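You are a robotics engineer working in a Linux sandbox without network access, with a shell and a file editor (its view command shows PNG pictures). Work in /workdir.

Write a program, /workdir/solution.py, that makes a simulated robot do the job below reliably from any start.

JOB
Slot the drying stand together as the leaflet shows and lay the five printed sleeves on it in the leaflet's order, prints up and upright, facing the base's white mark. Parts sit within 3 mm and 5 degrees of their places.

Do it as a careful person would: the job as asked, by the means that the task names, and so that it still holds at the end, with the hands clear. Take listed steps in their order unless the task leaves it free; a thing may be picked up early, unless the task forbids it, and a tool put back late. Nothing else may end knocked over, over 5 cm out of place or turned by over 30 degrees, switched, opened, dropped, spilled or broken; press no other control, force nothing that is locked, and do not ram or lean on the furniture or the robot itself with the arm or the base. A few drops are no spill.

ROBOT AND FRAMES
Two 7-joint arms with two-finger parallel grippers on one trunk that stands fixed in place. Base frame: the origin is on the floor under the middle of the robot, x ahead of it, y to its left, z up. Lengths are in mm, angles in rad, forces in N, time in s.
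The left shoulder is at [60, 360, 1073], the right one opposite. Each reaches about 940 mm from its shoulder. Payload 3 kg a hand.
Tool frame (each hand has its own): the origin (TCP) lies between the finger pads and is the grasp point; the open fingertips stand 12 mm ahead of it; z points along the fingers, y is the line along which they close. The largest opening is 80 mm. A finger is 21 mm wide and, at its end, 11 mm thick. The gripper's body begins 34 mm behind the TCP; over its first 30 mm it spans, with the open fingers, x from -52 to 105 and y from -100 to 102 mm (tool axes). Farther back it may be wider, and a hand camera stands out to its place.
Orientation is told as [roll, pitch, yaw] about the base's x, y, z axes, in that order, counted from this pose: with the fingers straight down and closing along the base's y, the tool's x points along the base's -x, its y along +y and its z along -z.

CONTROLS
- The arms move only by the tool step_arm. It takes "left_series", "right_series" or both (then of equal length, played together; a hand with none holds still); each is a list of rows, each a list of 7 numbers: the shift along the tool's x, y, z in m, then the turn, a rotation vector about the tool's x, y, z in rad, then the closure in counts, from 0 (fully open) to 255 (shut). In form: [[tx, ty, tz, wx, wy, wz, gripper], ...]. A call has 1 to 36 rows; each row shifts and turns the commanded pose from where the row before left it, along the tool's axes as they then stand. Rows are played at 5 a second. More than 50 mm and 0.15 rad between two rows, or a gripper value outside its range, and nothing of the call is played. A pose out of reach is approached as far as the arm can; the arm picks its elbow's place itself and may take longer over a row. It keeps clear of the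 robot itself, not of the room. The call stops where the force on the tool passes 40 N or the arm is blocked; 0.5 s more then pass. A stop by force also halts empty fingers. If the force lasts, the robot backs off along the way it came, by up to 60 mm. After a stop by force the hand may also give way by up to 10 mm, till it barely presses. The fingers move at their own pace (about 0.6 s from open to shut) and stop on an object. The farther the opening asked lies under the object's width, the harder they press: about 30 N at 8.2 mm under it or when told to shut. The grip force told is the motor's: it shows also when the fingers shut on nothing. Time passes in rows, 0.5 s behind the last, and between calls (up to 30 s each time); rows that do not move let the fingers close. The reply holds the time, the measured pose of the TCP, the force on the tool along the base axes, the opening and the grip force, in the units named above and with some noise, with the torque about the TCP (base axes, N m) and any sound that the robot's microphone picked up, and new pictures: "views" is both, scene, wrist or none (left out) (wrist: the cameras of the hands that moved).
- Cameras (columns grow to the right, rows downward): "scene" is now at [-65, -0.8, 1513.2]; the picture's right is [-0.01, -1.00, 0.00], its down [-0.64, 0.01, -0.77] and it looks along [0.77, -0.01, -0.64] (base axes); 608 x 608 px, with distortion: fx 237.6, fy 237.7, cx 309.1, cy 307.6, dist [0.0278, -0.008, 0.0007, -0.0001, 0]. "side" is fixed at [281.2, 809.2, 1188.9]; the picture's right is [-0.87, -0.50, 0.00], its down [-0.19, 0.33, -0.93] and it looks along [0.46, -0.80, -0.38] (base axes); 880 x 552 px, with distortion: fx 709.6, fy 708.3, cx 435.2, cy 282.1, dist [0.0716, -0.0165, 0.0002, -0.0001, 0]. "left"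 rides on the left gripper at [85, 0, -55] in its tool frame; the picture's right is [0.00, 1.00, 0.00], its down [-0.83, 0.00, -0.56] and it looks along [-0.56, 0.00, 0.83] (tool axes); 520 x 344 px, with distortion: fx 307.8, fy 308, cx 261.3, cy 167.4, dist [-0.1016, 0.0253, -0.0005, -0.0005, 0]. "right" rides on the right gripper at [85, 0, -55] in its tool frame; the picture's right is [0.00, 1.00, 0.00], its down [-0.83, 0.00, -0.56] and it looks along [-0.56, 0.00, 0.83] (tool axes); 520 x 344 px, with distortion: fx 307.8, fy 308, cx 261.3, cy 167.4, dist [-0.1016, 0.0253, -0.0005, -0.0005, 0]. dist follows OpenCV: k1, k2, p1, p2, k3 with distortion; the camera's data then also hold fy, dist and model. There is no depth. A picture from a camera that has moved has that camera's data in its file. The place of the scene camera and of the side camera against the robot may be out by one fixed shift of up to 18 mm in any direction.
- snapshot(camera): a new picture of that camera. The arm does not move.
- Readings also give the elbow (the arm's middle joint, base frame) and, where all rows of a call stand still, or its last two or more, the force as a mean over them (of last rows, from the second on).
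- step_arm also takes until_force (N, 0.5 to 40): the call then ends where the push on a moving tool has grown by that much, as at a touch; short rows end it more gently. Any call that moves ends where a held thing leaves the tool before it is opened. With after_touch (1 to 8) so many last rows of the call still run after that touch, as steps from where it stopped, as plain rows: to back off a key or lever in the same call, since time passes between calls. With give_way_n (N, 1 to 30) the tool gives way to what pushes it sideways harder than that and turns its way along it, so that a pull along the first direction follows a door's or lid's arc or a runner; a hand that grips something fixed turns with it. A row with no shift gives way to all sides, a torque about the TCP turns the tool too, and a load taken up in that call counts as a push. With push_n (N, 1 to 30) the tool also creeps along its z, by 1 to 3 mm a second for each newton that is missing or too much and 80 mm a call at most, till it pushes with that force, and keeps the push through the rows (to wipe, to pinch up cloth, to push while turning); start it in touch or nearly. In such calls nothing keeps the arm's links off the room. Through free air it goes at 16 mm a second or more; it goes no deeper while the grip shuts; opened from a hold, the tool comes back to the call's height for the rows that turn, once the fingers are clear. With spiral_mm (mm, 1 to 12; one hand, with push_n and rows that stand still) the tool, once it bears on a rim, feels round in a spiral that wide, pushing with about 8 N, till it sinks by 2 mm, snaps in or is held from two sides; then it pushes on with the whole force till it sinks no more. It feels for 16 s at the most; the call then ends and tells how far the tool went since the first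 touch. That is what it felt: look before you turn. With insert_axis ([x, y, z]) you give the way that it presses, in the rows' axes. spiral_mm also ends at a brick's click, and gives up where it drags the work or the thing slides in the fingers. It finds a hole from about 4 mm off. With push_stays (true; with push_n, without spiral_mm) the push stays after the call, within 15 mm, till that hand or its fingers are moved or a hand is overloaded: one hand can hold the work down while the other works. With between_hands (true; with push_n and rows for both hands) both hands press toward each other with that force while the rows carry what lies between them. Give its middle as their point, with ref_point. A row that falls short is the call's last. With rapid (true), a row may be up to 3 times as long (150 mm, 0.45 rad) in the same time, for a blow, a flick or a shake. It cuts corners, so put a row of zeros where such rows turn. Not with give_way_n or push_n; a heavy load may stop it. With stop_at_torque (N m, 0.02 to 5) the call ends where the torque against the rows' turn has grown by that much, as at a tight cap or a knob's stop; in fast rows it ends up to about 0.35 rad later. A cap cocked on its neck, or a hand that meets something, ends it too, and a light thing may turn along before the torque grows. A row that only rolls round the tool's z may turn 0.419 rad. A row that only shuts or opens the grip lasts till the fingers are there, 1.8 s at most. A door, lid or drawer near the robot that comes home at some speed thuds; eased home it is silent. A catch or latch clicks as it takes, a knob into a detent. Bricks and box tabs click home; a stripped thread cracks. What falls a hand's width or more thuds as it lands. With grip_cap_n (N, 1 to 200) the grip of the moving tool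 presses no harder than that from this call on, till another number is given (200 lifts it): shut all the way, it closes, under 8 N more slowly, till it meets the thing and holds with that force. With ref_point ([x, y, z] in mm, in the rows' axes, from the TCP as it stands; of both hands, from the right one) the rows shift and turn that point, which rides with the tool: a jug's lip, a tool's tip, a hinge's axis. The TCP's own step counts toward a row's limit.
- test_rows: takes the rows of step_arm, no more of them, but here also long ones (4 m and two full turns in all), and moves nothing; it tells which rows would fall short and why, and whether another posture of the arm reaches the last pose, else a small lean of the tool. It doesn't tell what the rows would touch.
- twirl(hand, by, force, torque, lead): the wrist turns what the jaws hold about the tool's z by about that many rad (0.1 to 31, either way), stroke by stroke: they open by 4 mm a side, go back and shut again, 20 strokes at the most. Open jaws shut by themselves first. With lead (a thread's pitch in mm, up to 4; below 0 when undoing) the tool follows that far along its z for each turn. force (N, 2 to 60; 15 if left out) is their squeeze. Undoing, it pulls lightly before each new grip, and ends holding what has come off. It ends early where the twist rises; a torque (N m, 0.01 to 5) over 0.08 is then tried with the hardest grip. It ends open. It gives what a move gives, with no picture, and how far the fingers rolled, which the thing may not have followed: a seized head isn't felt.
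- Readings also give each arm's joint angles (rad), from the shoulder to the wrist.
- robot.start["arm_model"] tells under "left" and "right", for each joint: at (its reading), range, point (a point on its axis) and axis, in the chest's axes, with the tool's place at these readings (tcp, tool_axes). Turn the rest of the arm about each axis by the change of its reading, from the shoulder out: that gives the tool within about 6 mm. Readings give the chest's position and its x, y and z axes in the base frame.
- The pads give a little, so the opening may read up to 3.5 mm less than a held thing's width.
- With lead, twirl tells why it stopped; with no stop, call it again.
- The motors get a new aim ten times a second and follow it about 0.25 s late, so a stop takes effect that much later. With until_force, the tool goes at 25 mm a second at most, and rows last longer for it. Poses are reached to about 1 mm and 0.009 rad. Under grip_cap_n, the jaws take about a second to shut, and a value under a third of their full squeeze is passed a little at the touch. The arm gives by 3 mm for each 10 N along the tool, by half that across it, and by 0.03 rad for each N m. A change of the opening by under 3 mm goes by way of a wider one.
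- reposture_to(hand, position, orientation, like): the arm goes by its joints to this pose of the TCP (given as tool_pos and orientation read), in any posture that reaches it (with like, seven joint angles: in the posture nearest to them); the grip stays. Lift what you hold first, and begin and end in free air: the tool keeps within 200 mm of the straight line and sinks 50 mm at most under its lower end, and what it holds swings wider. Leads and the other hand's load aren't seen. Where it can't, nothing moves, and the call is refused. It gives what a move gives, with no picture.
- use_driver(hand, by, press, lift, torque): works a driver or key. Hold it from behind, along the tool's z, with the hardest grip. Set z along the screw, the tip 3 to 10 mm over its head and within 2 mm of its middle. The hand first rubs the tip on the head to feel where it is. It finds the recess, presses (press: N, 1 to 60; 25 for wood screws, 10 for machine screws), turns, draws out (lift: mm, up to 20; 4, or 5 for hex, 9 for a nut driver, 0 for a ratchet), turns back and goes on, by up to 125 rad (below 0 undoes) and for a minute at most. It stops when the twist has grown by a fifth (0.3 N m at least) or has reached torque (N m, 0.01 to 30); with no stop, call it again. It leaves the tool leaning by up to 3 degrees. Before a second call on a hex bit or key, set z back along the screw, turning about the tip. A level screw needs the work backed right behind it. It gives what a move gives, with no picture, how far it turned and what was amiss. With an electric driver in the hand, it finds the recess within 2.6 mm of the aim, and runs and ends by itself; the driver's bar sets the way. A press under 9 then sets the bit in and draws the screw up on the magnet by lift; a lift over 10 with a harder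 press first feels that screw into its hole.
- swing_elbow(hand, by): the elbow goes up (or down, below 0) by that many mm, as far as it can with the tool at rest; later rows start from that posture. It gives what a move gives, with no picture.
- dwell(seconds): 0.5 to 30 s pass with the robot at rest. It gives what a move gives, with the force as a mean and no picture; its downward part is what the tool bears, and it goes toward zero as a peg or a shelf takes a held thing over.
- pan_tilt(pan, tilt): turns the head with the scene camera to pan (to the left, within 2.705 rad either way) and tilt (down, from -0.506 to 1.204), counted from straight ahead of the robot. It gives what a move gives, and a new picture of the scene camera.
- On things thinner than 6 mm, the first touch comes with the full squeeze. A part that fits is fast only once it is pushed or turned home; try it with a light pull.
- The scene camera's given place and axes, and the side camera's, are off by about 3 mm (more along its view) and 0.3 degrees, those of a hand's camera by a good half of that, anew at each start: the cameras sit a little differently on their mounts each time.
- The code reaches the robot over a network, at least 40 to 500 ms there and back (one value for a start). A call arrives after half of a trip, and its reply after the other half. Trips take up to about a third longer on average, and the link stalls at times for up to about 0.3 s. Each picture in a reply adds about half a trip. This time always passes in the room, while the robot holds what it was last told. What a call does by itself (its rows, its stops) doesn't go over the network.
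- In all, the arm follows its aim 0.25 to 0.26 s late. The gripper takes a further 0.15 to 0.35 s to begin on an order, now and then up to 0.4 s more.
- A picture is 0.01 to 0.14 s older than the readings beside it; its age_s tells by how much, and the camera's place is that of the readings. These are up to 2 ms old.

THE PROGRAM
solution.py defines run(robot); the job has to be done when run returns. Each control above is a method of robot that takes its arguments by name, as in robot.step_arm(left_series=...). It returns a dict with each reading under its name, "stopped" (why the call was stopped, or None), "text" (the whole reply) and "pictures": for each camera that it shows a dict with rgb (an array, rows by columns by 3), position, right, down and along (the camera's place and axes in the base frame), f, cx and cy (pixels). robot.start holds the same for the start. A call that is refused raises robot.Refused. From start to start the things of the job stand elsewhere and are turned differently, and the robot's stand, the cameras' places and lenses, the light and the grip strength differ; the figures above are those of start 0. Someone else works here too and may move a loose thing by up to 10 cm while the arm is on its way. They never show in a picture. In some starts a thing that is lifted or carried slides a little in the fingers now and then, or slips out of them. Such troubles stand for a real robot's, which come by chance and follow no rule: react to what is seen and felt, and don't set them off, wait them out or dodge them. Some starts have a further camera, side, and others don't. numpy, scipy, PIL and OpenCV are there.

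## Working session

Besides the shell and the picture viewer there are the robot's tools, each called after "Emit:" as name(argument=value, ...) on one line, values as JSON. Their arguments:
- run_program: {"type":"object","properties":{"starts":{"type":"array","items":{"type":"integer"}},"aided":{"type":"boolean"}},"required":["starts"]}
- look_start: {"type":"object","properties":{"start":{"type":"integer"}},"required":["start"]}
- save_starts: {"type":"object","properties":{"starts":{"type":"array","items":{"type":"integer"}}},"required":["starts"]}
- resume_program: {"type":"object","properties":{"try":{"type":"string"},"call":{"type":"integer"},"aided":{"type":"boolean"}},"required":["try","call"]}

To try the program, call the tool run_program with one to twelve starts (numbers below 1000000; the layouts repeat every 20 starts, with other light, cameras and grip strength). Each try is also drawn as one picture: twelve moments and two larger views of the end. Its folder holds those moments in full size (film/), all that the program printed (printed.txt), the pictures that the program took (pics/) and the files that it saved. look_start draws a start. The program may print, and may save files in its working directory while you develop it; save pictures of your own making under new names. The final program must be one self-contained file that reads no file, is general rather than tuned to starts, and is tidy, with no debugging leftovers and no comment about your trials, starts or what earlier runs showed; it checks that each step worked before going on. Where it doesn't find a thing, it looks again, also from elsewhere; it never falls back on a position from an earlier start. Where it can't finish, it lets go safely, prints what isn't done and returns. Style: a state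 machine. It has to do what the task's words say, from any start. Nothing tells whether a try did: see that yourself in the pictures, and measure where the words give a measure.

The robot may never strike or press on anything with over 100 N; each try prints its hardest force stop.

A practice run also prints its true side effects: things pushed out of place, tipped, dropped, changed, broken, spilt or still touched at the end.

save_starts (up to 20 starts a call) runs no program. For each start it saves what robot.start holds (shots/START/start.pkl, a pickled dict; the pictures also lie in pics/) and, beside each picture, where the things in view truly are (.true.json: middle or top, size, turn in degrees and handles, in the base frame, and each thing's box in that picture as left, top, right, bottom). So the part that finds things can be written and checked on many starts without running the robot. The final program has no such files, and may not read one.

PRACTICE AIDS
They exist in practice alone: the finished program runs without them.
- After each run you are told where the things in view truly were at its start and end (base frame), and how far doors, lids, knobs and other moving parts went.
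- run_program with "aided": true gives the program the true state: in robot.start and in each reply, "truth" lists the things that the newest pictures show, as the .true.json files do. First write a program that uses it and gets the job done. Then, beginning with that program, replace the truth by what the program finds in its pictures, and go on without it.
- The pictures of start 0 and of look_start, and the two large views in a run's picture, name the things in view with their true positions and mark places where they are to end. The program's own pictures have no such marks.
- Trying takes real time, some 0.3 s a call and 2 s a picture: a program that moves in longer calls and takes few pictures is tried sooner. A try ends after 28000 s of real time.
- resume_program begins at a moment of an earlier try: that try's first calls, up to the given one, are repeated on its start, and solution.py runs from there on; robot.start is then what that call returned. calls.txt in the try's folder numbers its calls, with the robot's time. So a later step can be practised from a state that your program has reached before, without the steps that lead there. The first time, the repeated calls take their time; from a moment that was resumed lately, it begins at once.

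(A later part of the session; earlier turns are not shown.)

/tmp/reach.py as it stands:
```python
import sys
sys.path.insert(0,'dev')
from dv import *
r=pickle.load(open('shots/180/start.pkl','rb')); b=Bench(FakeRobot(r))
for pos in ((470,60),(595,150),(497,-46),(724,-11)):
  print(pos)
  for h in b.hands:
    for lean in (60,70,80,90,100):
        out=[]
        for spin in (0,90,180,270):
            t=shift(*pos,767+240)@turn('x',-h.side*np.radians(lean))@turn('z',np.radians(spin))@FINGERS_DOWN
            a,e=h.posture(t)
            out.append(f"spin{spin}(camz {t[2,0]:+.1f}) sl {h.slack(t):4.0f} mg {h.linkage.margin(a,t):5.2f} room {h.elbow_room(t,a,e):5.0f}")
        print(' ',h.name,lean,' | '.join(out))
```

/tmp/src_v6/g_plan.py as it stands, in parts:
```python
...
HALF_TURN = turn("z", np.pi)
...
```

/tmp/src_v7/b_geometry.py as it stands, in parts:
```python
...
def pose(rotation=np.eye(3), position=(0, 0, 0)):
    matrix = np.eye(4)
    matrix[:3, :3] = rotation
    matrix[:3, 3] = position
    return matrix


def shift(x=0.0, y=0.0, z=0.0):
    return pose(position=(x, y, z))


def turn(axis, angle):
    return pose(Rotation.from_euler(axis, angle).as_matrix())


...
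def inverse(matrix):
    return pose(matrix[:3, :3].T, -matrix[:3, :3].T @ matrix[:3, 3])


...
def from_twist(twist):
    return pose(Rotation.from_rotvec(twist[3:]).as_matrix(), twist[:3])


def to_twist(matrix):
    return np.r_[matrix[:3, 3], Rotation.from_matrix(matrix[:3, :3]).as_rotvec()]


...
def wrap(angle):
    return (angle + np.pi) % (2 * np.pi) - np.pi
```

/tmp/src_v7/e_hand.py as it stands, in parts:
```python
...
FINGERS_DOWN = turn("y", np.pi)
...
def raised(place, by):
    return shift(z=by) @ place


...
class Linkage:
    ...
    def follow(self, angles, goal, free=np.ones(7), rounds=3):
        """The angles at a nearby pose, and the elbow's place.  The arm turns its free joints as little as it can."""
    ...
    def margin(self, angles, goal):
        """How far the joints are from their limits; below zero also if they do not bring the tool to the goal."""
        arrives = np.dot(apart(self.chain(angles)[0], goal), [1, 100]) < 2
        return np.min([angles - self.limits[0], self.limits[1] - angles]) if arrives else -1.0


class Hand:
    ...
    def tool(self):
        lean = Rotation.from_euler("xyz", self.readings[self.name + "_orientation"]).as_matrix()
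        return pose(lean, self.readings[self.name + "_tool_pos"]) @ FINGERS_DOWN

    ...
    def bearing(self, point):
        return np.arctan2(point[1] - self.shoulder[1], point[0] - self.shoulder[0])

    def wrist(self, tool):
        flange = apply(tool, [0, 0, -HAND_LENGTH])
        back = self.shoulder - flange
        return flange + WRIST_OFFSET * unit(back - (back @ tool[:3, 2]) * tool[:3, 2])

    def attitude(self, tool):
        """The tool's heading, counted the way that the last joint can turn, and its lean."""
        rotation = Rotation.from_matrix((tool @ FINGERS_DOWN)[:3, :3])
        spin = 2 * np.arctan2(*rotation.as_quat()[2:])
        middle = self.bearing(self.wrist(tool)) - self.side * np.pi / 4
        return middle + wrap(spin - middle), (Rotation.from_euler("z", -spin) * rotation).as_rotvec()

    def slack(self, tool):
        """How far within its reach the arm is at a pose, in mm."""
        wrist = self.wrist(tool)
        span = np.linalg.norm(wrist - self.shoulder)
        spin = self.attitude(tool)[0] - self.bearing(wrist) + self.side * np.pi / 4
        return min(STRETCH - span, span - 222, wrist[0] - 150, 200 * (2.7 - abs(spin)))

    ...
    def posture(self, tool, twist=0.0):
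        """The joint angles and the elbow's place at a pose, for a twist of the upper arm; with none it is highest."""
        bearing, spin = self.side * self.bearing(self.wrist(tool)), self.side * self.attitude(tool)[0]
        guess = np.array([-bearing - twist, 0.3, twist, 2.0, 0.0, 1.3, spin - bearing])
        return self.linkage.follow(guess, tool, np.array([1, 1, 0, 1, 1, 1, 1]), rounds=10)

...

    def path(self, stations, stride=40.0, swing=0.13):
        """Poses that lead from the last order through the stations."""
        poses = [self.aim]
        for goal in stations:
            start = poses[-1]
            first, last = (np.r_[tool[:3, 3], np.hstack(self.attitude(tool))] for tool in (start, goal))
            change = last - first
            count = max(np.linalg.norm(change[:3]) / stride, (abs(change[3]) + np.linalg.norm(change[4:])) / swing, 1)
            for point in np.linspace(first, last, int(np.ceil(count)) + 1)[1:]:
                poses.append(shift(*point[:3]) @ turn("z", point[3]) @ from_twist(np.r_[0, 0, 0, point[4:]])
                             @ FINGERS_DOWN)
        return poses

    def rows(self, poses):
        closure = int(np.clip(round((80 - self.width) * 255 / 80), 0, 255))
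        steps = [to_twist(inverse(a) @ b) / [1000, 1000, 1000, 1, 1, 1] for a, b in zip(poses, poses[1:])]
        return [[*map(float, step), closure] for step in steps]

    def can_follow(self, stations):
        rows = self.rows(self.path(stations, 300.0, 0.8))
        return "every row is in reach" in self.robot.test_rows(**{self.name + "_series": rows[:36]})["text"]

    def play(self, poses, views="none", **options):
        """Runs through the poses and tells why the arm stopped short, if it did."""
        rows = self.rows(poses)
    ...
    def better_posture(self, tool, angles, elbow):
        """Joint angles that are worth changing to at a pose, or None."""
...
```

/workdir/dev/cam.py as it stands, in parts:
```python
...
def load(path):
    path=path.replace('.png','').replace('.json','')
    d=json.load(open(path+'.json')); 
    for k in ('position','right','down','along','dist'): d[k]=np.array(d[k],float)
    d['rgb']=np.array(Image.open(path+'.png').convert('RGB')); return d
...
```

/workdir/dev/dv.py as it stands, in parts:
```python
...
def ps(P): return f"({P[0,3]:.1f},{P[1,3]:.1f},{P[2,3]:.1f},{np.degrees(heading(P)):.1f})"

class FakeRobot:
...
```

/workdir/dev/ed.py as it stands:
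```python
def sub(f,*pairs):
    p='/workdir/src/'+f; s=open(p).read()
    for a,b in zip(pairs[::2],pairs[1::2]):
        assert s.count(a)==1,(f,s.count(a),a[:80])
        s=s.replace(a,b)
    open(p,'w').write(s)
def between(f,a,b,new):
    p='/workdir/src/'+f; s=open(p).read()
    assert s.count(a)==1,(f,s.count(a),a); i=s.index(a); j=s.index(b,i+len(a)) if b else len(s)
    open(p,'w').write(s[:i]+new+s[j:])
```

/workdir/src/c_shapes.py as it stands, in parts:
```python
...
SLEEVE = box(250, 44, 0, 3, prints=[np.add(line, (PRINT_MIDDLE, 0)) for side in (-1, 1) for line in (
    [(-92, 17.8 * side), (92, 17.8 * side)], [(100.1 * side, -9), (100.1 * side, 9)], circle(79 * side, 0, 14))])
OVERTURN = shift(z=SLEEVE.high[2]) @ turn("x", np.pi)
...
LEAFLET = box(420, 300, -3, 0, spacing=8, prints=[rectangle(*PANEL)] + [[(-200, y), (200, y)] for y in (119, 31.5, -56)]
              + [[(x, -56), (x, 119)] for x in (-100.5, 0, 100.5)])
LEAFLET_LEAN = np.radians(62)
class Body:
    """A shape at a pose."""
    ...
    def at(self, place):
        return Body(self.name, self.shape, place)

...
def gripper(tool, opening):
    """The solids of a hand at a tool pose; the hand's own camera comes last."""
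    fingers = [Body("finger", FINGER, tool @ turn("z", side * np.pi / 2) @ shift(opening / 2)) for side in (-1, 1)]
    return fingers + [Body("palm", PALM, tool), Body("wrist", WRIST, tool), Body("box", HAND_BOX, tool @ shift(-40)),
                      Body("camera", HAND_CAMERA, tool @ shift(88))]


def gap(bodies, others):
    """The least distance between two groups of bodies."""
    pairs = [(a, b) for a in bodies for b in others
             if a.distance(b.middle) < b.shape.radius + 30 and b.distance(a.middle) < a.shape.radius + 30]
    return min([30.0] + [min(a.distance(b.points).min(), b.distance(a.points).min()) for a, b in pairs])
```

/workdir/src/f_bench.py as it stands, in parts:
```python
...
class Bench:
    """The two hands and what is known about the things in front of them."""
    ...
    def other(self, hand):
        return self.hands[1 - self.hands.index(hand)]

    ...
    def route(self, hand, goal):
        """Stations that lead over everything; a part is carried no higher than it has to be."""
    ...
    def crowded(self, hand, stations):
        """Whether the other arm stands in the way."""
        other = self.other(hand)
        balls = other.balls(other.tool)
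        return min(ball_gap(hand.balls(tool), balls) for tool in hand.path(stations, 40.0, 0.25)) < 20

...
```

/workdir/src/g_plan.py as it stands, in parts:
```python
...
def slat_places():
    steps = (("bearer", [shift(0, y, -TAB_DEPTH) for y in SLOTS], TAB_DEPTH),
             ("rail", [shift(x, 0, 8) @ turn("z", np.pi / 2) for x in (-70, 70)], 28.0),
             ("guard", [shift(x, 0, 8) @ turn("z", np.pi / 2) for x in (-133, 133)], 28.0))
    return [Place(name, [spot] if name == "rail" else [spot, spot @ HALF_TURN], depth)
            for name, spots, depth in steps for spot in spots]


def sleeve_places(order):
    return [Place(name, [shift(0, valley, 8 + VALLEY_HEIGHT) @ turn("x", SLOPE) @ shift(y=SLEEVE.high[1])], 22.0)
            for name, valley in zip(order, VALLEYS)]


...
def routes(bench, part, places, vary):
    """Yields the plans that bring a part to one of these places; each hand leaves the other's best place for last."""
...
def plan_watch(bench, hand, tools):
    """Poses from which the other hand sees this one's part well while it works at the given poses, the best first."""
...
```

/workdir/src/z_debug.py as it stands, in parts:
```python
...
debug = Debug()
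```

```bash
cd /workdir && python3 /tmp/reach.py; python3 - <<'E'
import pickle
r=pickle.load(open('shots/180/start.pkl','rb'))
print(r['arm_model']['left']['range'], r['arm_model']['right']['range'])
E
```

```text
(470, 60)
  left 60 spin0(camz -0.0) sl  121 mg  0.54 room    59 | spin90(camz +0.9) sl    3 mg  0.54 room    59 | spin180(camz +0.0) sl  121 mg -0.20 room -1000 | spin270(camz -0.9) sl  121 mg  0.54 room    59
  left 70 spin0(camz -0.0) sl  116 mg  0.53 room    60 | spin90(camz +0.9) sl    7 mg  0.53 room    60 | spin180(camz +0.0) sl  116 mg -0.35 room -1000 | spin270(camz -0.9) sl  116 mg  0.53 room    60
  left 80 spin0(camz -0.0) sl  115 mg  0.52 room    62 | spin90(camz +1.0) sl   11 mg  0.52 room    62 | spin180(camz +0.0) sl  115 mg -0.47 room -1000 | spin270(camz -1.0) sl  115 mg  0.52 room    62
  left 90 spin0(camz -0.0) sl  118 mg  0.53 room    64 | spin90(camz +1.0) sl   13 mg  0.53 room    64 | spin180(camz +0.0) sl  118 mg -0.56 room -1000 | spin270(camz -1.0) sl  118 mg  0.53 room    64
  left 100 spin0(camz +0.0) sl  125 mg  0.54 room    67 | spin90(camz +1.0) sl   14 mg  0.54 room    67 | spin180(camz +0.0) sl  124 mg -0.64 room -1000 | spin270(camz -1.0) sl  125 mg  0.54 room    67
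  right 60 spin0(camz -0.0) sl  176 mg  0.74 room   103 | spin90(camz -0.9) sl  176 mg  0.74 room   103 | spin180(camz -0.0) sl  176 mg -0.16 room -1000 | spin270(camz +0.9) sl  -52 mg  0.74 room   103
  right 70 spin0(camz -0.0) sl  169 mg  0.72 room   102 | spin90(camz -0.9) sl  169 mg  0.72 room   102 | spin180(camz -0.0) sl  169 mg -0.33 room -1000 | spin270(camz +0.9) sl  -51 mg  0.72 room   102
  right 80 spin0(camz -0.0) sl  167 mg  0.69 room   100 | spin90(camz -1.0) sl  167 mg  0.69 room   100 | spin180(camz -0.0) sl  167 mg -0.46 room -1000 | spin270(camz +1.0) sl  -49 mg  0.69 room   100
  right 90 spin0(camz -0.0) sl  169 mg  0.68 room   101 | spin90(camz -1.0) sl  169 mg  0.68 room   101 | spin180(camz -0.0) sl  169 mg -0.56 room -1000 | spin270(camz +1.0) sl  -48 mg  0.68 room   101
  right 100 spin0(camz +0.0) sl  174 mg  0.68 room   103 | spin90(camz -1.0) sl  174 mg  0.68 room   103 | spin180(camz -0.0) sl  174 mg -0.64 room -1000 | spin270(camz +1.0) sl  -46 mg  0.68 room   103
(595, 150)
  left 60 spin0(camz -0.0) sl  227 mg  0.87 room    52 | spin90(camz +0.9) sl   57 mg  0.87 room    52 | spin180(camz +0.0) sl   81 mg -0.17 room -1000 | spin270(camz -0.9) sl  227 mg  0.87 room    52
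  left 70 spin0(camz -0.0) sl  225 mg  0.87 room    47 | spin90(camz +0.9) sl   62 mg  0.87 room    47 | spin180(camz +0.0) sl   75 mg -0.28 room -1000 | spin270(camz -0.9) sl  225 mg  0.87 room    47
  left 80 spin0(camz -0.0) sl  226 mg  0.88 room    41 | spin90(camz +1.0) sl   66 mg  0.88 room    41 | spin180(camz +0.0) sl   72 mg -0.36 room -1000 | spin270(camz -1.0) sl  226 mg  0.88 room    41
  left 90 spin0(camz -0.0) sl  229 mg  0.89 room    36 | spin90(camz +1.0) sl   67 mg  0.89 room    36 | spin180(camz +0.0) sl   70 mg -0.43 room -1000 | spin270(camz -1.0) sl  229 mg  0.89 room    36
  left 100 spin0(camz +0.0) sl  235 mg  0.91 room    32 | spin90(camz +1.0) sl   67 mg  0.91 room    32 | spin180(camz +0.0) sl   70 mg -0.49 room -1000 | spin270(camz -1.0) sl  235 mg  0.91 room    32
  right 60 spin0(camz -0.0) sl  156 mg  1.24 room   115 | spin90(camz -0.9) sl  156 mg  1.24 room   115 | spin180(camz -0.0) sl  156 mg  0.07 room   115 | spin270(camz +0.9) sl  -53 mg  0.94 room   115
  right 70 spin0(camz -0.0) sl  163 mg  1.17 room   115 | spin90(camz -0.9) sl  163 mg  1.17 room   115 | spin180(camz -0.0) sl  163 mg -0.12 room -1000 | spin270(camz +0.9) sl  -52 mg  1.14 room   115
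  right 80 spin0(camz -0.0) sl  165 mg  1.00 room   114 | spin90(camz -1.0) sl  165 mg  1.00 room   114 | spin180(camz -0.0) sl  165 mg -0.27 room -1000 | spin270(camz +1.0) sl  -51 mg  1.00 room   114
  right 90 spin0(camz -0.0) sl  165 mg  0.87 room   113 | spin90(camz -1.0) sl  165 mg  0.87 room   113 | spin180(camz -0.0) sl  165 mg -0.38 room -1000 | spin270(camz +1.0) sl  -50 mg  0.87 room   113
  right 100 spin0(camz +0.0) sl  160 mg  0.76 room   113 | spin90(camz -1.0) sl  160 mg  0.76 room   113 | spin180(camz -0.0) sl  160 mg -0.46 room -1000 | spin270(camz +1.0) sl  -49 mg  0.76 room   113
(497, -46)
  left 60 spin0(camz -0.0) sl  191 mg  0.78 room   104 | spin90(camz +0.9) sl  -40 mg  0.78 room   104 | spin180(camz +0.0) sl  177 mg -0.14 room -1000 | spin270(camz -0.9) sl  191 mg  0.78 room   104
  left 70 spin0(camz -0.0) sl  185 mg  0.76 room   103 | spin90(camz +0.9) sl  -38 mg  0.76 room   103 | spin180(camz +0.0) sl  175 mg -0.31 room -1000 | spin270(camz -0.9) sl  185 mg  0.76 room   103
  left 80 spin0(camz -0.0) sl  182 mg  0.74 room   103 | spin90(camz +1.0) sl  -36 mg  0.74 room   103 | spin180(camz +0.0) sl  174 mg -0.43 room -1000 | spin270(camz -1.0) sl  182 mg  0.74 room   103
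  left 90 spin0(camz -0.0) sl  184 mg  0.73 room   103 | spin90(camz +1.0) sl  -35 mg  0.73 room   103 | spin180(camz +0.0) sl  172 mg -0.53 room -1000 | spin270(camz -1.0) sl  184 mg  0.73 room   103
  left 100 spin0(camz +0.0) sl  190 mg  0.74 room   105 | spin90(camz +1.0) sl  -33 mg  0.74 room   105 | spin180(camz +0.0) sl  171 mg -0.61 room -1000 | spin270(camz -1.0) sl  190 mg  0.74 room   105
  right 60 spin0(camz -0.0) sl  151 mg  0.64 room    69 | spin90(camz -0.9) sl  151 mg  0.64 room    69 | spin180(camz -0.0) sl  137 mg -0.18 room -1000 | spin270(camz +0.9) sl    0 mg  0.64 room    69
  right 70 spin0(camz -0.0) sl  146 mg  0.63 room    69 | spin90(camz -0.9) sl  146 mg  0.63 room    69 | spin180(camz -0.0) sl  133 mg -0.33 room -1000 | spin270(camz +0.9) sl    4 mg  0.63 room    69
  right 80 spin0(camz -0.0) sl  145 mg  0.62 room    70 | spin90(camz -1.0) sl  145 mg  0.62 room    70 | spin180(camz -0.0) sl  130 mg -0.44 room -1000 | spin270(camz +1.0) sl    7 mg  0.62 room    70
  right 90 spin0(camz -0.0) sl  148 mg  0.62 room    71 | spin90(camz -1.0) sl  148 mg  0.62 room    71 | spin180(camz -0.0) sl  128 mg -0.54 room -1000 | spin270(camz +1.0) sl    9 mg  0.62 room    71
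  right 100 spin0(camz +0.0) sl  154 mg  0.63 room    74 | spin90(camz -1.0) sl  154 mg  0.63 room    74 | spin180(camz -0.0) sl  127 mg -0.61 room -1000 | spin270(camz +1.0) sl   10 mg  0.63 room    74
(724, -11)
  left 60 spin0(camz -0.0) sl  102 mg  1.10 room   118 | spin90(camz +0.9) sl    7 mg  0.90 room   118 | spin180(camz +0.0) sl  102 mg  0.11 room   118 | spin270(camz -0.9) sl  102 mg  1.10 room   118
  left 70 spin0(camz -0.0) sl  106 mg  1.08 room   115 | spin90(camz +0.9) sl   10 mg  1.04 room   115 | spin180(camz +0.0) sl  106 mg -0.03 room -1000 | spin270(camz -0.9) sl  106 mg  1.08 room   115
  left 80 spin0(camz -0.0) sl  108 mg  1.04 room   110 | spin90(camz +1.0) sl   12 mg  1.04 room   110 | spin180(camz +0.0) sl  108 mg -0.13 room -1000 | spin270(camz -1.0) sl  108 mg  1.04 room   110
  left 90 spin0(camz -0.0) sl  106 mg  0.99 room   108 | spin90(camz +1.0) sl   13 mg  0.99 room   108 | spin180(camz +0.0) sl  106 mg -0.22 room -1000 | spin270(camz -1.0) sl  106 mg  0.99 room   108
  left 100 spin0(camz +0.0) sl  101 mg  0.93 room   107 | spin90(camz +1.0) sl   13 mg  0.93 room   107 | spin180(camz +0.0) sl  101 mg -0.28 room -1000 | spin270(camz -1.0) sl  101 mg  0.93 room   107
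  right 60 spin0(camz -0.0) sl  108 mg  1.12 room   111 | spin90(camz -0.9) sl  108 mg  1.12 room   111 | spin180(camz -0.0) sl  108 mg  0.09 room   111 | spin270(camz +0.9) sl   14 mg  0.93 room   111
  right 70 spin0(camz -0.0) sl  112 mg  1.09 room   105 | spin90(camz -0.9) sl  112 mg  1.09 room   105 | spin180(camz -0.0) sl  112 mg -0.04 room -1000 | spin270(camz +0.9) sl   17 mg  1.05 room   105
  right 80 spin0(camz -0.0) sl  113 mg  1.06 room   101 | spin90(camz -1.0) sl  113 mg  1.06 room   101 | spin180(camz -0.0) sl  113 mg -0.14 room -1000 | spin270(camz +1.0) sl   19 mg  1.06 room   101
  right 90 spin0(camz -0.0) sl  112 mg  1.00 room    98 | spin90(camz -1.0) sl  112 mg  1.00 room    98 | spin180(camz -0.0) sl  112 mg -0.22 room -1000 | spin270(camz +1.0) sl   20 mg  1.00 room    98
  right 100 spin0(camz +0.0) sl  107 mg  0.94 room    96 | spin90(camz -1.0) sl  107 mg  0.94 room    96 | spin180(camz -0.0) sl  107 mg -0.28 room -1000 | spin270(camz +1.0) sl   20 mg  0.94 room    96
[[-2.86234, 2.86234], [-1.72788, 1.72788], [-2.86234, 2.86234], [0.10472, 3.03687], [-2.86234, 2.86234], [-0.57596, 3.12414], [-3.64774, 2.07694]] [[-2.86234, 2.86234], [-1.72788, 1.72788], [-2.86234, 2.86234], [0.10472, 3.03687], [-2.86234, 2.86234], [-0.57596, 3.12414], [-3.64774, 2.07694]]
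```

```bash
cd /workdir && cp -r src /tmp/src_v8pre && grep -n "attitude" src/*.py && cat /tmp/c180.py && cat dev/ed.py
```

```text
src/e_hand.py:101:    def attitude(self, tool):
src/e_hand.py:112:        spin = self.attitude(tool)[0] - self.bearing(wrist) + self.side * np.pi / 4
src/e_hand.py:124:        bearing, spin = self.side * self.bearing(self.wrist(tool)), self.side * self.attitude(tool)[0]
src/e_hand.py:143:            first, last = (np.r_[tool[:3, 3], np.hstack(self.attitude(tool))] for tool in (start, goal))
src/g_plan.py:155:    spins = [abs(hand.attitude(tool)[0] + hand.side * np.pi / 4) for tool in tools]
import sys,time
sys.path.insert(0,'dev')
from dv import *
debug.f=open('/tmp/dbg.txt','w')
r=pickle.load(open('shots/180/start.pkl','rb'))
pl=slat_places()+sleeve_places(['blue','red','purple','green','orange'])
rng=np.random.default_rng(int(sys.argv[1]))
x,y,yaw=[(470,60,-88),(595,150,-92),(497,-46,-86),(724,-11,-4),(560,0,88)][int(sys.argv[1])]
for k in range(4):
    b=Bench(FakeRobot(r)); b.park=lambda h:None
    b.base.pose=shift(x,y,767)@turn('z',np.radians(yaw))
    n=7+rng.integers(0,5)
    b.fixed=[Body(p.name,p.shape,b.base.pose@p.poses[0]) for p in pl[:n]]
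    b.leaflet=Body('leaflet',LEAFLET,shift(x+320,y,873)@turn('z',np.radians(-90))@turn('x',LEAFLET_LEAN))
    part=Body(pl[n].name,SLEEVE,shift(x+rng.uniform(-60,60),y-330+rng.uniform(-30,30),rng.choice([740,758]))@turn('z',rng.uniform(-3,3))@OVERTURN); b.loose=[part]
    t=time.time(); p=next(routes(b,part,[pl[n]],0),None)
    print((x,y,yaw),part.name,debug.ps(part.pose),p and (p.hand.name,p.grip.tool[:3,3].round(),(b.base.pose@p.goal@p.grip.held)[:3,0].round(2)),round(time.time()-t,1),flush=True)
def sub(f,*pairs):
    p='/workdir/src/'+f; s=open(p).read()
    for a,b in zip(pairs[::2],pairs[1::2]):
        assert s.count(a)==1,(f,s.count(a),a[:80])
        s=s.replace(a,b)
    open(p,'w').write(s)
def between(f,a,b,new):
    p='/workdir/src/'+f; s=open(p).read()
    assert s.count(a)==1,(f,s.count(a),a); i=s.index(a); j=s.index(b,i+len(a)) if b else len(s)
    open(p,'w').write(s[:i]+new+s[j:])
```

```bash
cd /workdir && python3 - <<'E'
import sys; sys.path.insert(0,'dev')
from ed import *
between('e_hand.py','    def attitude(self, tool):','    def slack','''    def spin(self, tool):
        """The tool's heading, counted the way that the last joint can turn."""
        heading = 2 * np.arctan2(*Rotation.from_matrix((tool @ FINGERS_DOWN)[:3, :3]).as_quat()[2:])
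        middle = self.bearing(self.wrist(tool)) - self.side * np.pi / 4
        return middle + wrap(heading - middle)

'''.replace('heading = 2','angle = 2').replace('wrap(heading -','wrap(angle -'))
sub('e_hand.py','spin = self.attitude(tool)[0] - self.bearing','spin = self.spin(tool) - self.bearing',
 'self.side * self.attitude(tool)[0]','self.side * self.spin(tool)')
sub('g_plan.py','hand.attitude(tool)[0]','hand.spin(tool)')
between('e_hand.py','    def path(self','    def rows','''    def path(self, stations, stride=40.0, swing=0.13):
        """Poses that lead from the last order through the stations.

        A slight lean turns along with the hand, which keeps a part level; a steep one would wring the wrist that way.
        """
        def split(tool):
            spin = self.spin(tool)
            lean = turn("z", -spin * slight) @ tool @ FINGERS_DOWN @ turn("z", -spin * (1 - slight))
            return np.r_[tool[:3, 3], spin, to_twist(lean)[3:]]

        def join(point):
            spin, lean = point[3], from_twist(np.r_[0, 0, 0, point[4:]])
            return shift(*point[:3]) @ turn("z", spin * slight) @ lean @ turn("z", spin * (1 - slight)) @ FINGERS_DOWN

        poses = [self.aim]
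        for goal in stations:
            slight = max(poses[-1][2, 2], goal[2, 2]) < -0.45
            first, last = split(poses[-1]), split(goal)
            change = last - first
            count = max(np.linalg.norm(change[:3]) / stride, (abs(change[3]) + np.linalg.norm(change[4:])) / swing, 1)
            poses += map(join, np.linspace(first, last, int(np.ceil(count)) + 1)[1:])
        return poses

''')
E
cat > /tmp/kin.py <<'E'
import sys,time
sys.path.insert(0,'dev')
from dv import *
debug.f=open('/tmp/dbg.txt','w')
r=pickle.load(open('shots/180/start.pkl','rb'))
pl=slat_places()+sleeve_places(['blue','red','purple','green','orange'])
def setp(h,tool,a=None):
    h.aim=tool; R=Rotation.from_matrix((tool@FINGERS_DOWN)[:3,:3])
    h.readings[h.name+'_orientation']=R.as_euler('xyz'); h.readings[h.name+'_tool_pos']=tool[:3,3]
    h.readings[h.name+'_joint angles']=h.posture(tool)[0] if a is None else a
    if h.load is not None: h.load.pose=tool@h.hold
def sim(b,h,stations,tag):
    poses=h.path(stations,40,0.12); a=h.angles; worst=9; rep=0; low=1e9; jw=None; wide=0
    for t in poses[1:]:
        a,e=h.linkage.follow(a,t); m=h.linkage.margin(a,t)
        if m<worst: worst=m; jw=a.round(2)
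        wide=max(wide,h.side*e[1])
        n=h.better_posture(t,a,e)
        if n is not None: a=n; rep+=1
        sol=gripper(t,50)+([h.load.at(t@h.hold)] if h.load is not None else [])
        low=min(low,gap(sol,b.fixed+[b.base,b.leaflet]))
    setp(h,poses[-1],a)
    return f"{tag}:{worst:.2f}/r{rep}/g{low:.0f}/w{wide:.0f}"+(f" {jw}" if worst<0.08 else "")
rng=np.random.default_rng(int(sys.argv[1]))
x,y,yaw=[(470,60,-88),(595,150,-92),(497,-46,-86),(724,-11,-4),(560,0,88),(460,-100,-90),(640,-120,-80),(520,120,0)][int(sys.argv[1])]
for k in range(5):
    b=Bench(FakeRobot(r)); b.park=lambda h:None
    for h in b.hands: setp(h,h.home)
    b.base.pose=shift(x,y,767)@turn('z',np.radians(yaw))
    n=7+rng.integers(0,5)
    b.fixed=[Body(p.name,p.shape,b.base.pose@p.poses[0]) for p in pl[:n]]
    b.leaflet=Body('leaflet',LEAFLET,shift(x+320,y,873)@turn('z',np.radians(-90))@turn('x',LEAFLET_LEAN))
    part=Body(pl[n].name,SLEEVE,shift(x+rng.uniform(-60,60),y+rng.choice([-1,-1,1])*(330+rng.uniform(-30,30)),rng.choice([743,761]))@turn('z',rng.uniform(-3,3))@OVERTURN); b.loose=[part]
    t=time.time(); p=next(routes(b,part,[pl[n]],0),None)
    if not p: print((x,y,yaw),'none',debug.ps(part.pose)); continue
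    h=p.hand; o=b.other(h); out=[]
    out.append(sim(b,h,b.route(h,part.pose@p.grip.tool),'pick'))
    h.load,h.hold=part,inverse(p.grip.held)
    out.append(sim(b,h,b.route(h,b.base.pose@p.goal@p.grip.held),'offer'))
    tools=[h.aim]; w=plan_watch(b,h,tools)
    w=[t for t in w if not b.crowded(o,b.route(o,t))]
    out.append(sim(b,o,b.route(o,w[0]),'watch') if w else 'NOWATCH')
    if rng.random()<0.5: h.hold=h.hold@HALF_TURN; part.pose=h.aim@h.hold
    q=next(routes(b,part,[pl[n]],0),None)
    if not q: print((x,y,yaw),h.name,*out,'no taker'); continue
    out.append(sim(b,o,b.route(o,o.home),'home'))
    T=part.pose@q.grip.tool
    out.append(sim(b,o,[T@shift(z=-140),T],'take'))
    o.load,o.hold,h.load=part,inverse(q.grip.held),None
    sim(b,h,[h.aim@shift(z=-130)],'')
    out.append(sim(b,h,b.route(h,h.home),'ghome'))
    out.append(sim(b,o,b.route(o,raised(b.base.pose@q.goal@q.grip.held,52)),'carry'))
    print((x,y,yaw),h.name,*out,flush=True)
E
nproc; for i in 0 1 2 3 4 5 6 7; do (OMP_NUM_THREADS=1 timeout 500 python3 /tmp/kin.py $i > /tmp/kin$i.txt 2>&1 &) ; done; sleep 100; cat /tmp/kin?.txt
```

```text
2
(470, 60, -88) right pick:0.17/r1/g30/w397 offer:0.31/r0/g30/w352 watch:0.20/r1/g30/w402 home:0.19/r0/g30/w386 take:0.21/r0/g30/w371 ghome:0.19/r0/g30/w367 carry:0.18/r1/g30/w373
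(470, 60, -88) left pick:0.19/r0/g30/w371 offer:0.34/r0/g30/w387 watch:0.20/r1/g30/w400 home:0.20/r0/g30/w354 take:0.20/r0/g30/w349 ghome:0.19/r0/g30/w405 carry:0.74/r0/g30/w303
(470, 60, -88) right pick:0.19/r0/g30/w374 offer:0.50/r0/g30/w357 watch:0.20/r1/g30/w402 home:0.19/r0/g30/w386 take:0.20/r0/g30/w423 ghome:0.19/r0/g30/w389 carry:0.28/r0/g30/w349
(470, 60, -88) right pick:0.18/r0/g30/w358 offer:0.34/r0/g30/w350 watch:0.20/r1/g30/w402 home:0.19/r0/g30/w386 take:0.20/r0/g30/w375 ghome:0.19/r0/g30/w367 carry:0.38/r0/g30/w333
(470, 60, -88) left pick:0.19/r0/g30/w372 offer:0.35/r0/g30/w373 watch:0.20/r1/g30/w400 home:0.20/r0/g30/w354 take:0.20/r0/g30/w349 ghome:0.19/r0/g30/w387 carry:0.74/r0/g30/w303
(595, 150, -92) right pick:0.21/r0/g30/w375 offer:0.99/r0/g30/w309 watch:0.22/r1/g30/w398 home:0.20/r0/g30/w355 take:0.22/r0/g30/w425 ghome:0.19/r0/g30/w342 carry:0.70/r0/g30/w376
(595, 150, -92) right pick:0.22/r0/g30/w354 offer:0.95/r0/g30/w331 watch:0.22/r1/g30/w398 home:0.20/r0/g30/w355 take:0.21/r0/g30/w389 ghome:0.20/r0/g30/w359 carry:0.35/r0/g30/w342
(595, 150, -92) right pick:0.21/r0/g30/w346 offer:0.78/r0/g30/w338 watch:0.22/r1/g30/w398 home:0.20/r0/g30/w355 take:0.21/r0/g30/w387 ghome:0.19/r1/g30/w382 carry:0.33/r0/g30/w345
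(595, 150, -92) left pick:0.21/r0/g30/w388 offer:0.78/r0/g30/w374 watch:0.22/r0/g30/w380 home:0.19/r0/g30/w386 take:0.20/r1/g30/w403 ghome:0.19/r0/g30/w394 carry:0.70/r0/g30/w236
(595, 150, -92) right pick:0.22/r0/g30/w353 offer:1.02/r0/g30/w333 watch:0.22/r1/g30/w398 home:0.20/r0/g30/w355 take:0.21/r0/g30/w388 ghome:0.19/r1/g30/w372 carry:0.61/r0/g29/w336
(497, -46, -86) right pick:0.19/r0/g30/w372 offer:0.35/r0/g30/w382 watch:0.21/r1/g30/w397 home:0.20/r0/g30/w349 take:0.21/r0/g30/w348 ghome:0.19/r0/g30/w401 carry:0.48/r0/g30/w321
(497, -46, -86) left pick:0.18/r1/g30/w398 offer:0.36/r0/g30/w358 watch:0.21/r1/g30/w399 home:0.19/r0/g30/w379 take:0.20/r0/g30/w371 ghome:0.19/r0/g30/w368 carry:0.68/r0/g30/w328
(497, -46, -86) right pick:0.19/r0/g30/w374 offer:0.40/r0/g30/w379 watch:0.21/r1/g30/w397 home:0.20/r0/g30/w349 take:0.21/r0/g30/w349 ghome:0.19/r0/g30/w400 carry:0.66/r0/g29/w315
(497, -46, -86) right pick:0.19/r1/g30/w397 offer:0.53/r0/g30/w368 watch:0.21/r1/g30/w397 home:0.20/r0/g30/w349 take:0.20/r0/g30/w394 ghome:0.19/r0/g30/w369 carry:0.55/r0/g30/w277
(497, -46, -86) left pick:0.20/r0/g30/w353 offer:0.56/r0/g30/w345 watch:0.21/r1/g30/w399 home:0.19/r0/g30/w379 take:0.20/r0/g30/w415 ghome:0.19/r0/g30/w350 carry:0.35/r0/g26/w335
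(724, -11, -4) right pick:0.23/r0/g30/w364 offer:0.97/r0/g30/w357 watch:0.24/r0/g30/w368 home:0.19/r0/g30/w373 take:0.22/r0/g30/w377 ghome:0.19/r0/g30/w393 carry:0.69/r0/g30/w280
(724, -11, -4) right pick:0.23/r0/g30/w365 offer:1.01/r0/g30/w358 watch:0.24/r0/g30/w368 home:0.19/r0/g30/w373 take:0.21/r1/g30/w399 ghome:0.20/r0/g30/w392 carry:0.58/r0/g30/w261
(724, -11, -4) right pick:0.21/r0/g30/w386 offer:0.83/r0/g30/w337 watch:0.24/r0/g30/w368 home:0.19/r0/g30/w373 take:0.21/r1/g8/w409 ghome:0.19/r0/g30/w369 carry:0.59/r0/g30/w312
(724, -11, -4) right pick:0.24/r0/g30/w359 offer:0.97/r0/g30/w368 watch:0.24/r0/g30/w368 home:0.19/r0/g30/w373 take:0.21/r1/g30/w399 ghome:0.19/r0/g30/w373 carry:0.55/r0/g26/w281
(724, -11, -4) right pick:0.23/r0/g30/w371 offer:0.91/r0/g30/w376 watch:0.24/r0/g30/w368 home:0.19/r0/g30/w373 take:0.22/r0/g30/w377 ghome:0.19/r0/g30/w377 carry:0.69/r0/g30/w280
(560, 0, 88) left pick:0.21/r0/g30/w381 offer:0.64/r0/g30/w380 watch:0.21/r0/g30/w388 home:0.19/r0/g30/w389 take:0.20/r1/g30/w405 ghome:0.20/r0/g30/w375 carry:0.64/r0/g26/w272
(560, 0, 88) right pick:0.22/r0/g30/w360 offer:0.76/r0/g30/w359 watch:0.21/r0/g30/w387 home:0.19/r0/g30/w389 take:0.20/r1/g30/w405 ghome:0.20/r0/g30/w366 carry:0.63/r0/g28/w284
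(560, 0, 88) right pick:0.21/r0/g30/w382 offer:0.61/r0/g30/w381 watch:0.21/r0/g30/w387 home:0.19/r0/g30/w389 take:0.20/r1/g30/w405 ghome:0.20/r0/g30/w378 carry:0.63/r0/g28/w284
(560, 0, 88) right pick:0.21/r0/g30/w372 offer:0.82/r0/g30/w350 watch:0.21/r0/g30/w387 home:0.19/r0/g30/w389 take:0.20/r1/g30/w405 ghome:0.19/r0/g30/w365 carry:0.65/r0/g30/w272
(560, 0, 88) right pick:0.20/r0/g30/w358 offer:0.49/r0/g30/w359 watch:0.21/r0/g30/w387 home:0.19/r0/g30/w389 take:0.20/r1/g30/w405 ghome:0.19/r0/g30/w363 carry:0.64/r0/g28/w276
(460, -100, -90) left pick:0.19/r0/g30/w345 offer:0.45/r0/g30/w347 watch:0.20/r1/g30/w403 home:0.20/r0/g30/w388 take:0.20/r0/g30/w417 ghome:0.20/r0/g30/w335 carry:0.19/r0/g30/w370
(460, -100, -90) right pick:0.17/r0/g30/w382 offer:0.23/r0/g30/w378 watch:0.20/r1/g30/w399 home:0.20/r0/g30/w357 take:0.20/r1/g30/w399 ghome:0.19/r0/g30/w387 carry:0.48/r0/g30/w277
(460, -100, -90) right pick:0.18/r0/g30/w417 offer:0.32/r1/g30/w452 watch:0.20/r1/g30/w399 home:0.20/r0/g30/w357 take:0.20/r1/g30/w398 ghome:0.20/r0/g30/w381 carry:0.46/r0/g26/w279
(460, -100, -90) right pick:0.18/r0/g30/w369 offer:0.31/r0/g30/w384 watch:0.20/r1/g30/w399 home:0.20/r0/g30/w357 take:0.20/r1/g30/w398 ghome:0.19/r0/g30/w401 carry:0.45/r0/g30/w295
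(460, -100, -90) left pick:0.14/r1/g30/w395 offer:0.21/r0/g30/w353 watch:0.20/r1/g30/w403 home:0.20/r0/g30/w388 take:0.20/r0/g30/w413 ghome:0.19/r0/g30/w364 carry:0.40/r0/g28/w343
(640, -120, -80) right pick:0.22/r0/g30/w393 offer:0.82/r0/g30/w390 watch:0.22/r0/g30/w377 home:0.19/r0/g30/w384 take:0.21/r1/g30/w403 ghome:0.20/r0/g30/w410 carry:0.76/r0/g30/w251
(640, -120, -80) left pick:0.21/r0/g30/w379 offer:1.06/r0/g30/w316 watch:0.22/r0/g30/w386 home:0.19/r0/g30/w389 take:0.22/r0/g30/w389 ghome:0.19/r0/g30/w352 carry:0.81/r0/g28/w330
(640, -120, -80) left pick:0.21/r0/g30/w373 offer:0.74/r0/g30/w340 watch:0.22/r0/g30/w386 home:0.19/r0/g30/w389 take:0.21/r0/g30/w436 ghome:0.19/r0/g30/w355 carry:0.49/r0/g30/w334
(640, -120, -80) right pick:0.22/r0/g30/w374 offer:0.82/r0/g30/w372 watch:0.22/r0/g30/w377 home:0.19/r0/g30/w384 take:0.20/r1/g30/w403 ghome:0.19/r0/g30/w393 carry:0.74/r0/g30/w251
(640, -120, -80) right pick:0.23/r0/g30/w385 offer:0.93/r0/g30/w382 watch:0.22/r0/g30/w377 home:0.19/r0/g30/w384 take:0.21/r1/g30/w403 ghome:0.19/r0/g30/w393 carry:0.76/r0/g30/w251
(520, 120, 0) right pick:0.20/r0/g30/w382 offer:0.73/r0/g30/w338 watch:0.20/r1/g30/w397 home:0.19/r0/g30/w376 take:0.20/r0/g30/w411 ghome:0.19/r0/g30/w377 carry:0.59/r0/g30/w317
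(520, 120, 0) right pick:0.18/r0/g30/w347 offer:0.38/r0/g30/w342 watch:0.20/r1/g30/w397 home:0.19/r0/g30/w376 take:0.21/r0/g30/w387 ghome:0.20/r0/g30/w339 carry:0.56/r0/g28/w353
(520, 120, 0) right pick:0.19/r0/g30/w356 offer:0.49/r0/g30/w334 watch:0.20/r1/g30/w397 home:0.19/r0/g30/w376 take:0.20/r0/g30/w408 ghome:0.20/r0/g30/w340 carry:0.45/r0/g28/w317
(520, 120, 0) left pick:0.20/r0/g30/w391 offer:0.64/r0/g30/w379 watch:0.21/r0/g30/w391 home:0.19/r1/g30/w396 take:0.21/r0/g30/w346 ghome:0.19/r0/g30/w406 carry:0.86/r0/g28/w289
(520, 120, 0) right pick:0.18/r0/g30/w348 offer:0.45/r0/g30/w334 watch:0.20/r1/g30/w397 home:0.19/r0/g30/w376 take:0.20/r0/g30/w408 ghome:0.20/r0/g30/w345 carry:0.46/r0/g30/w306
```

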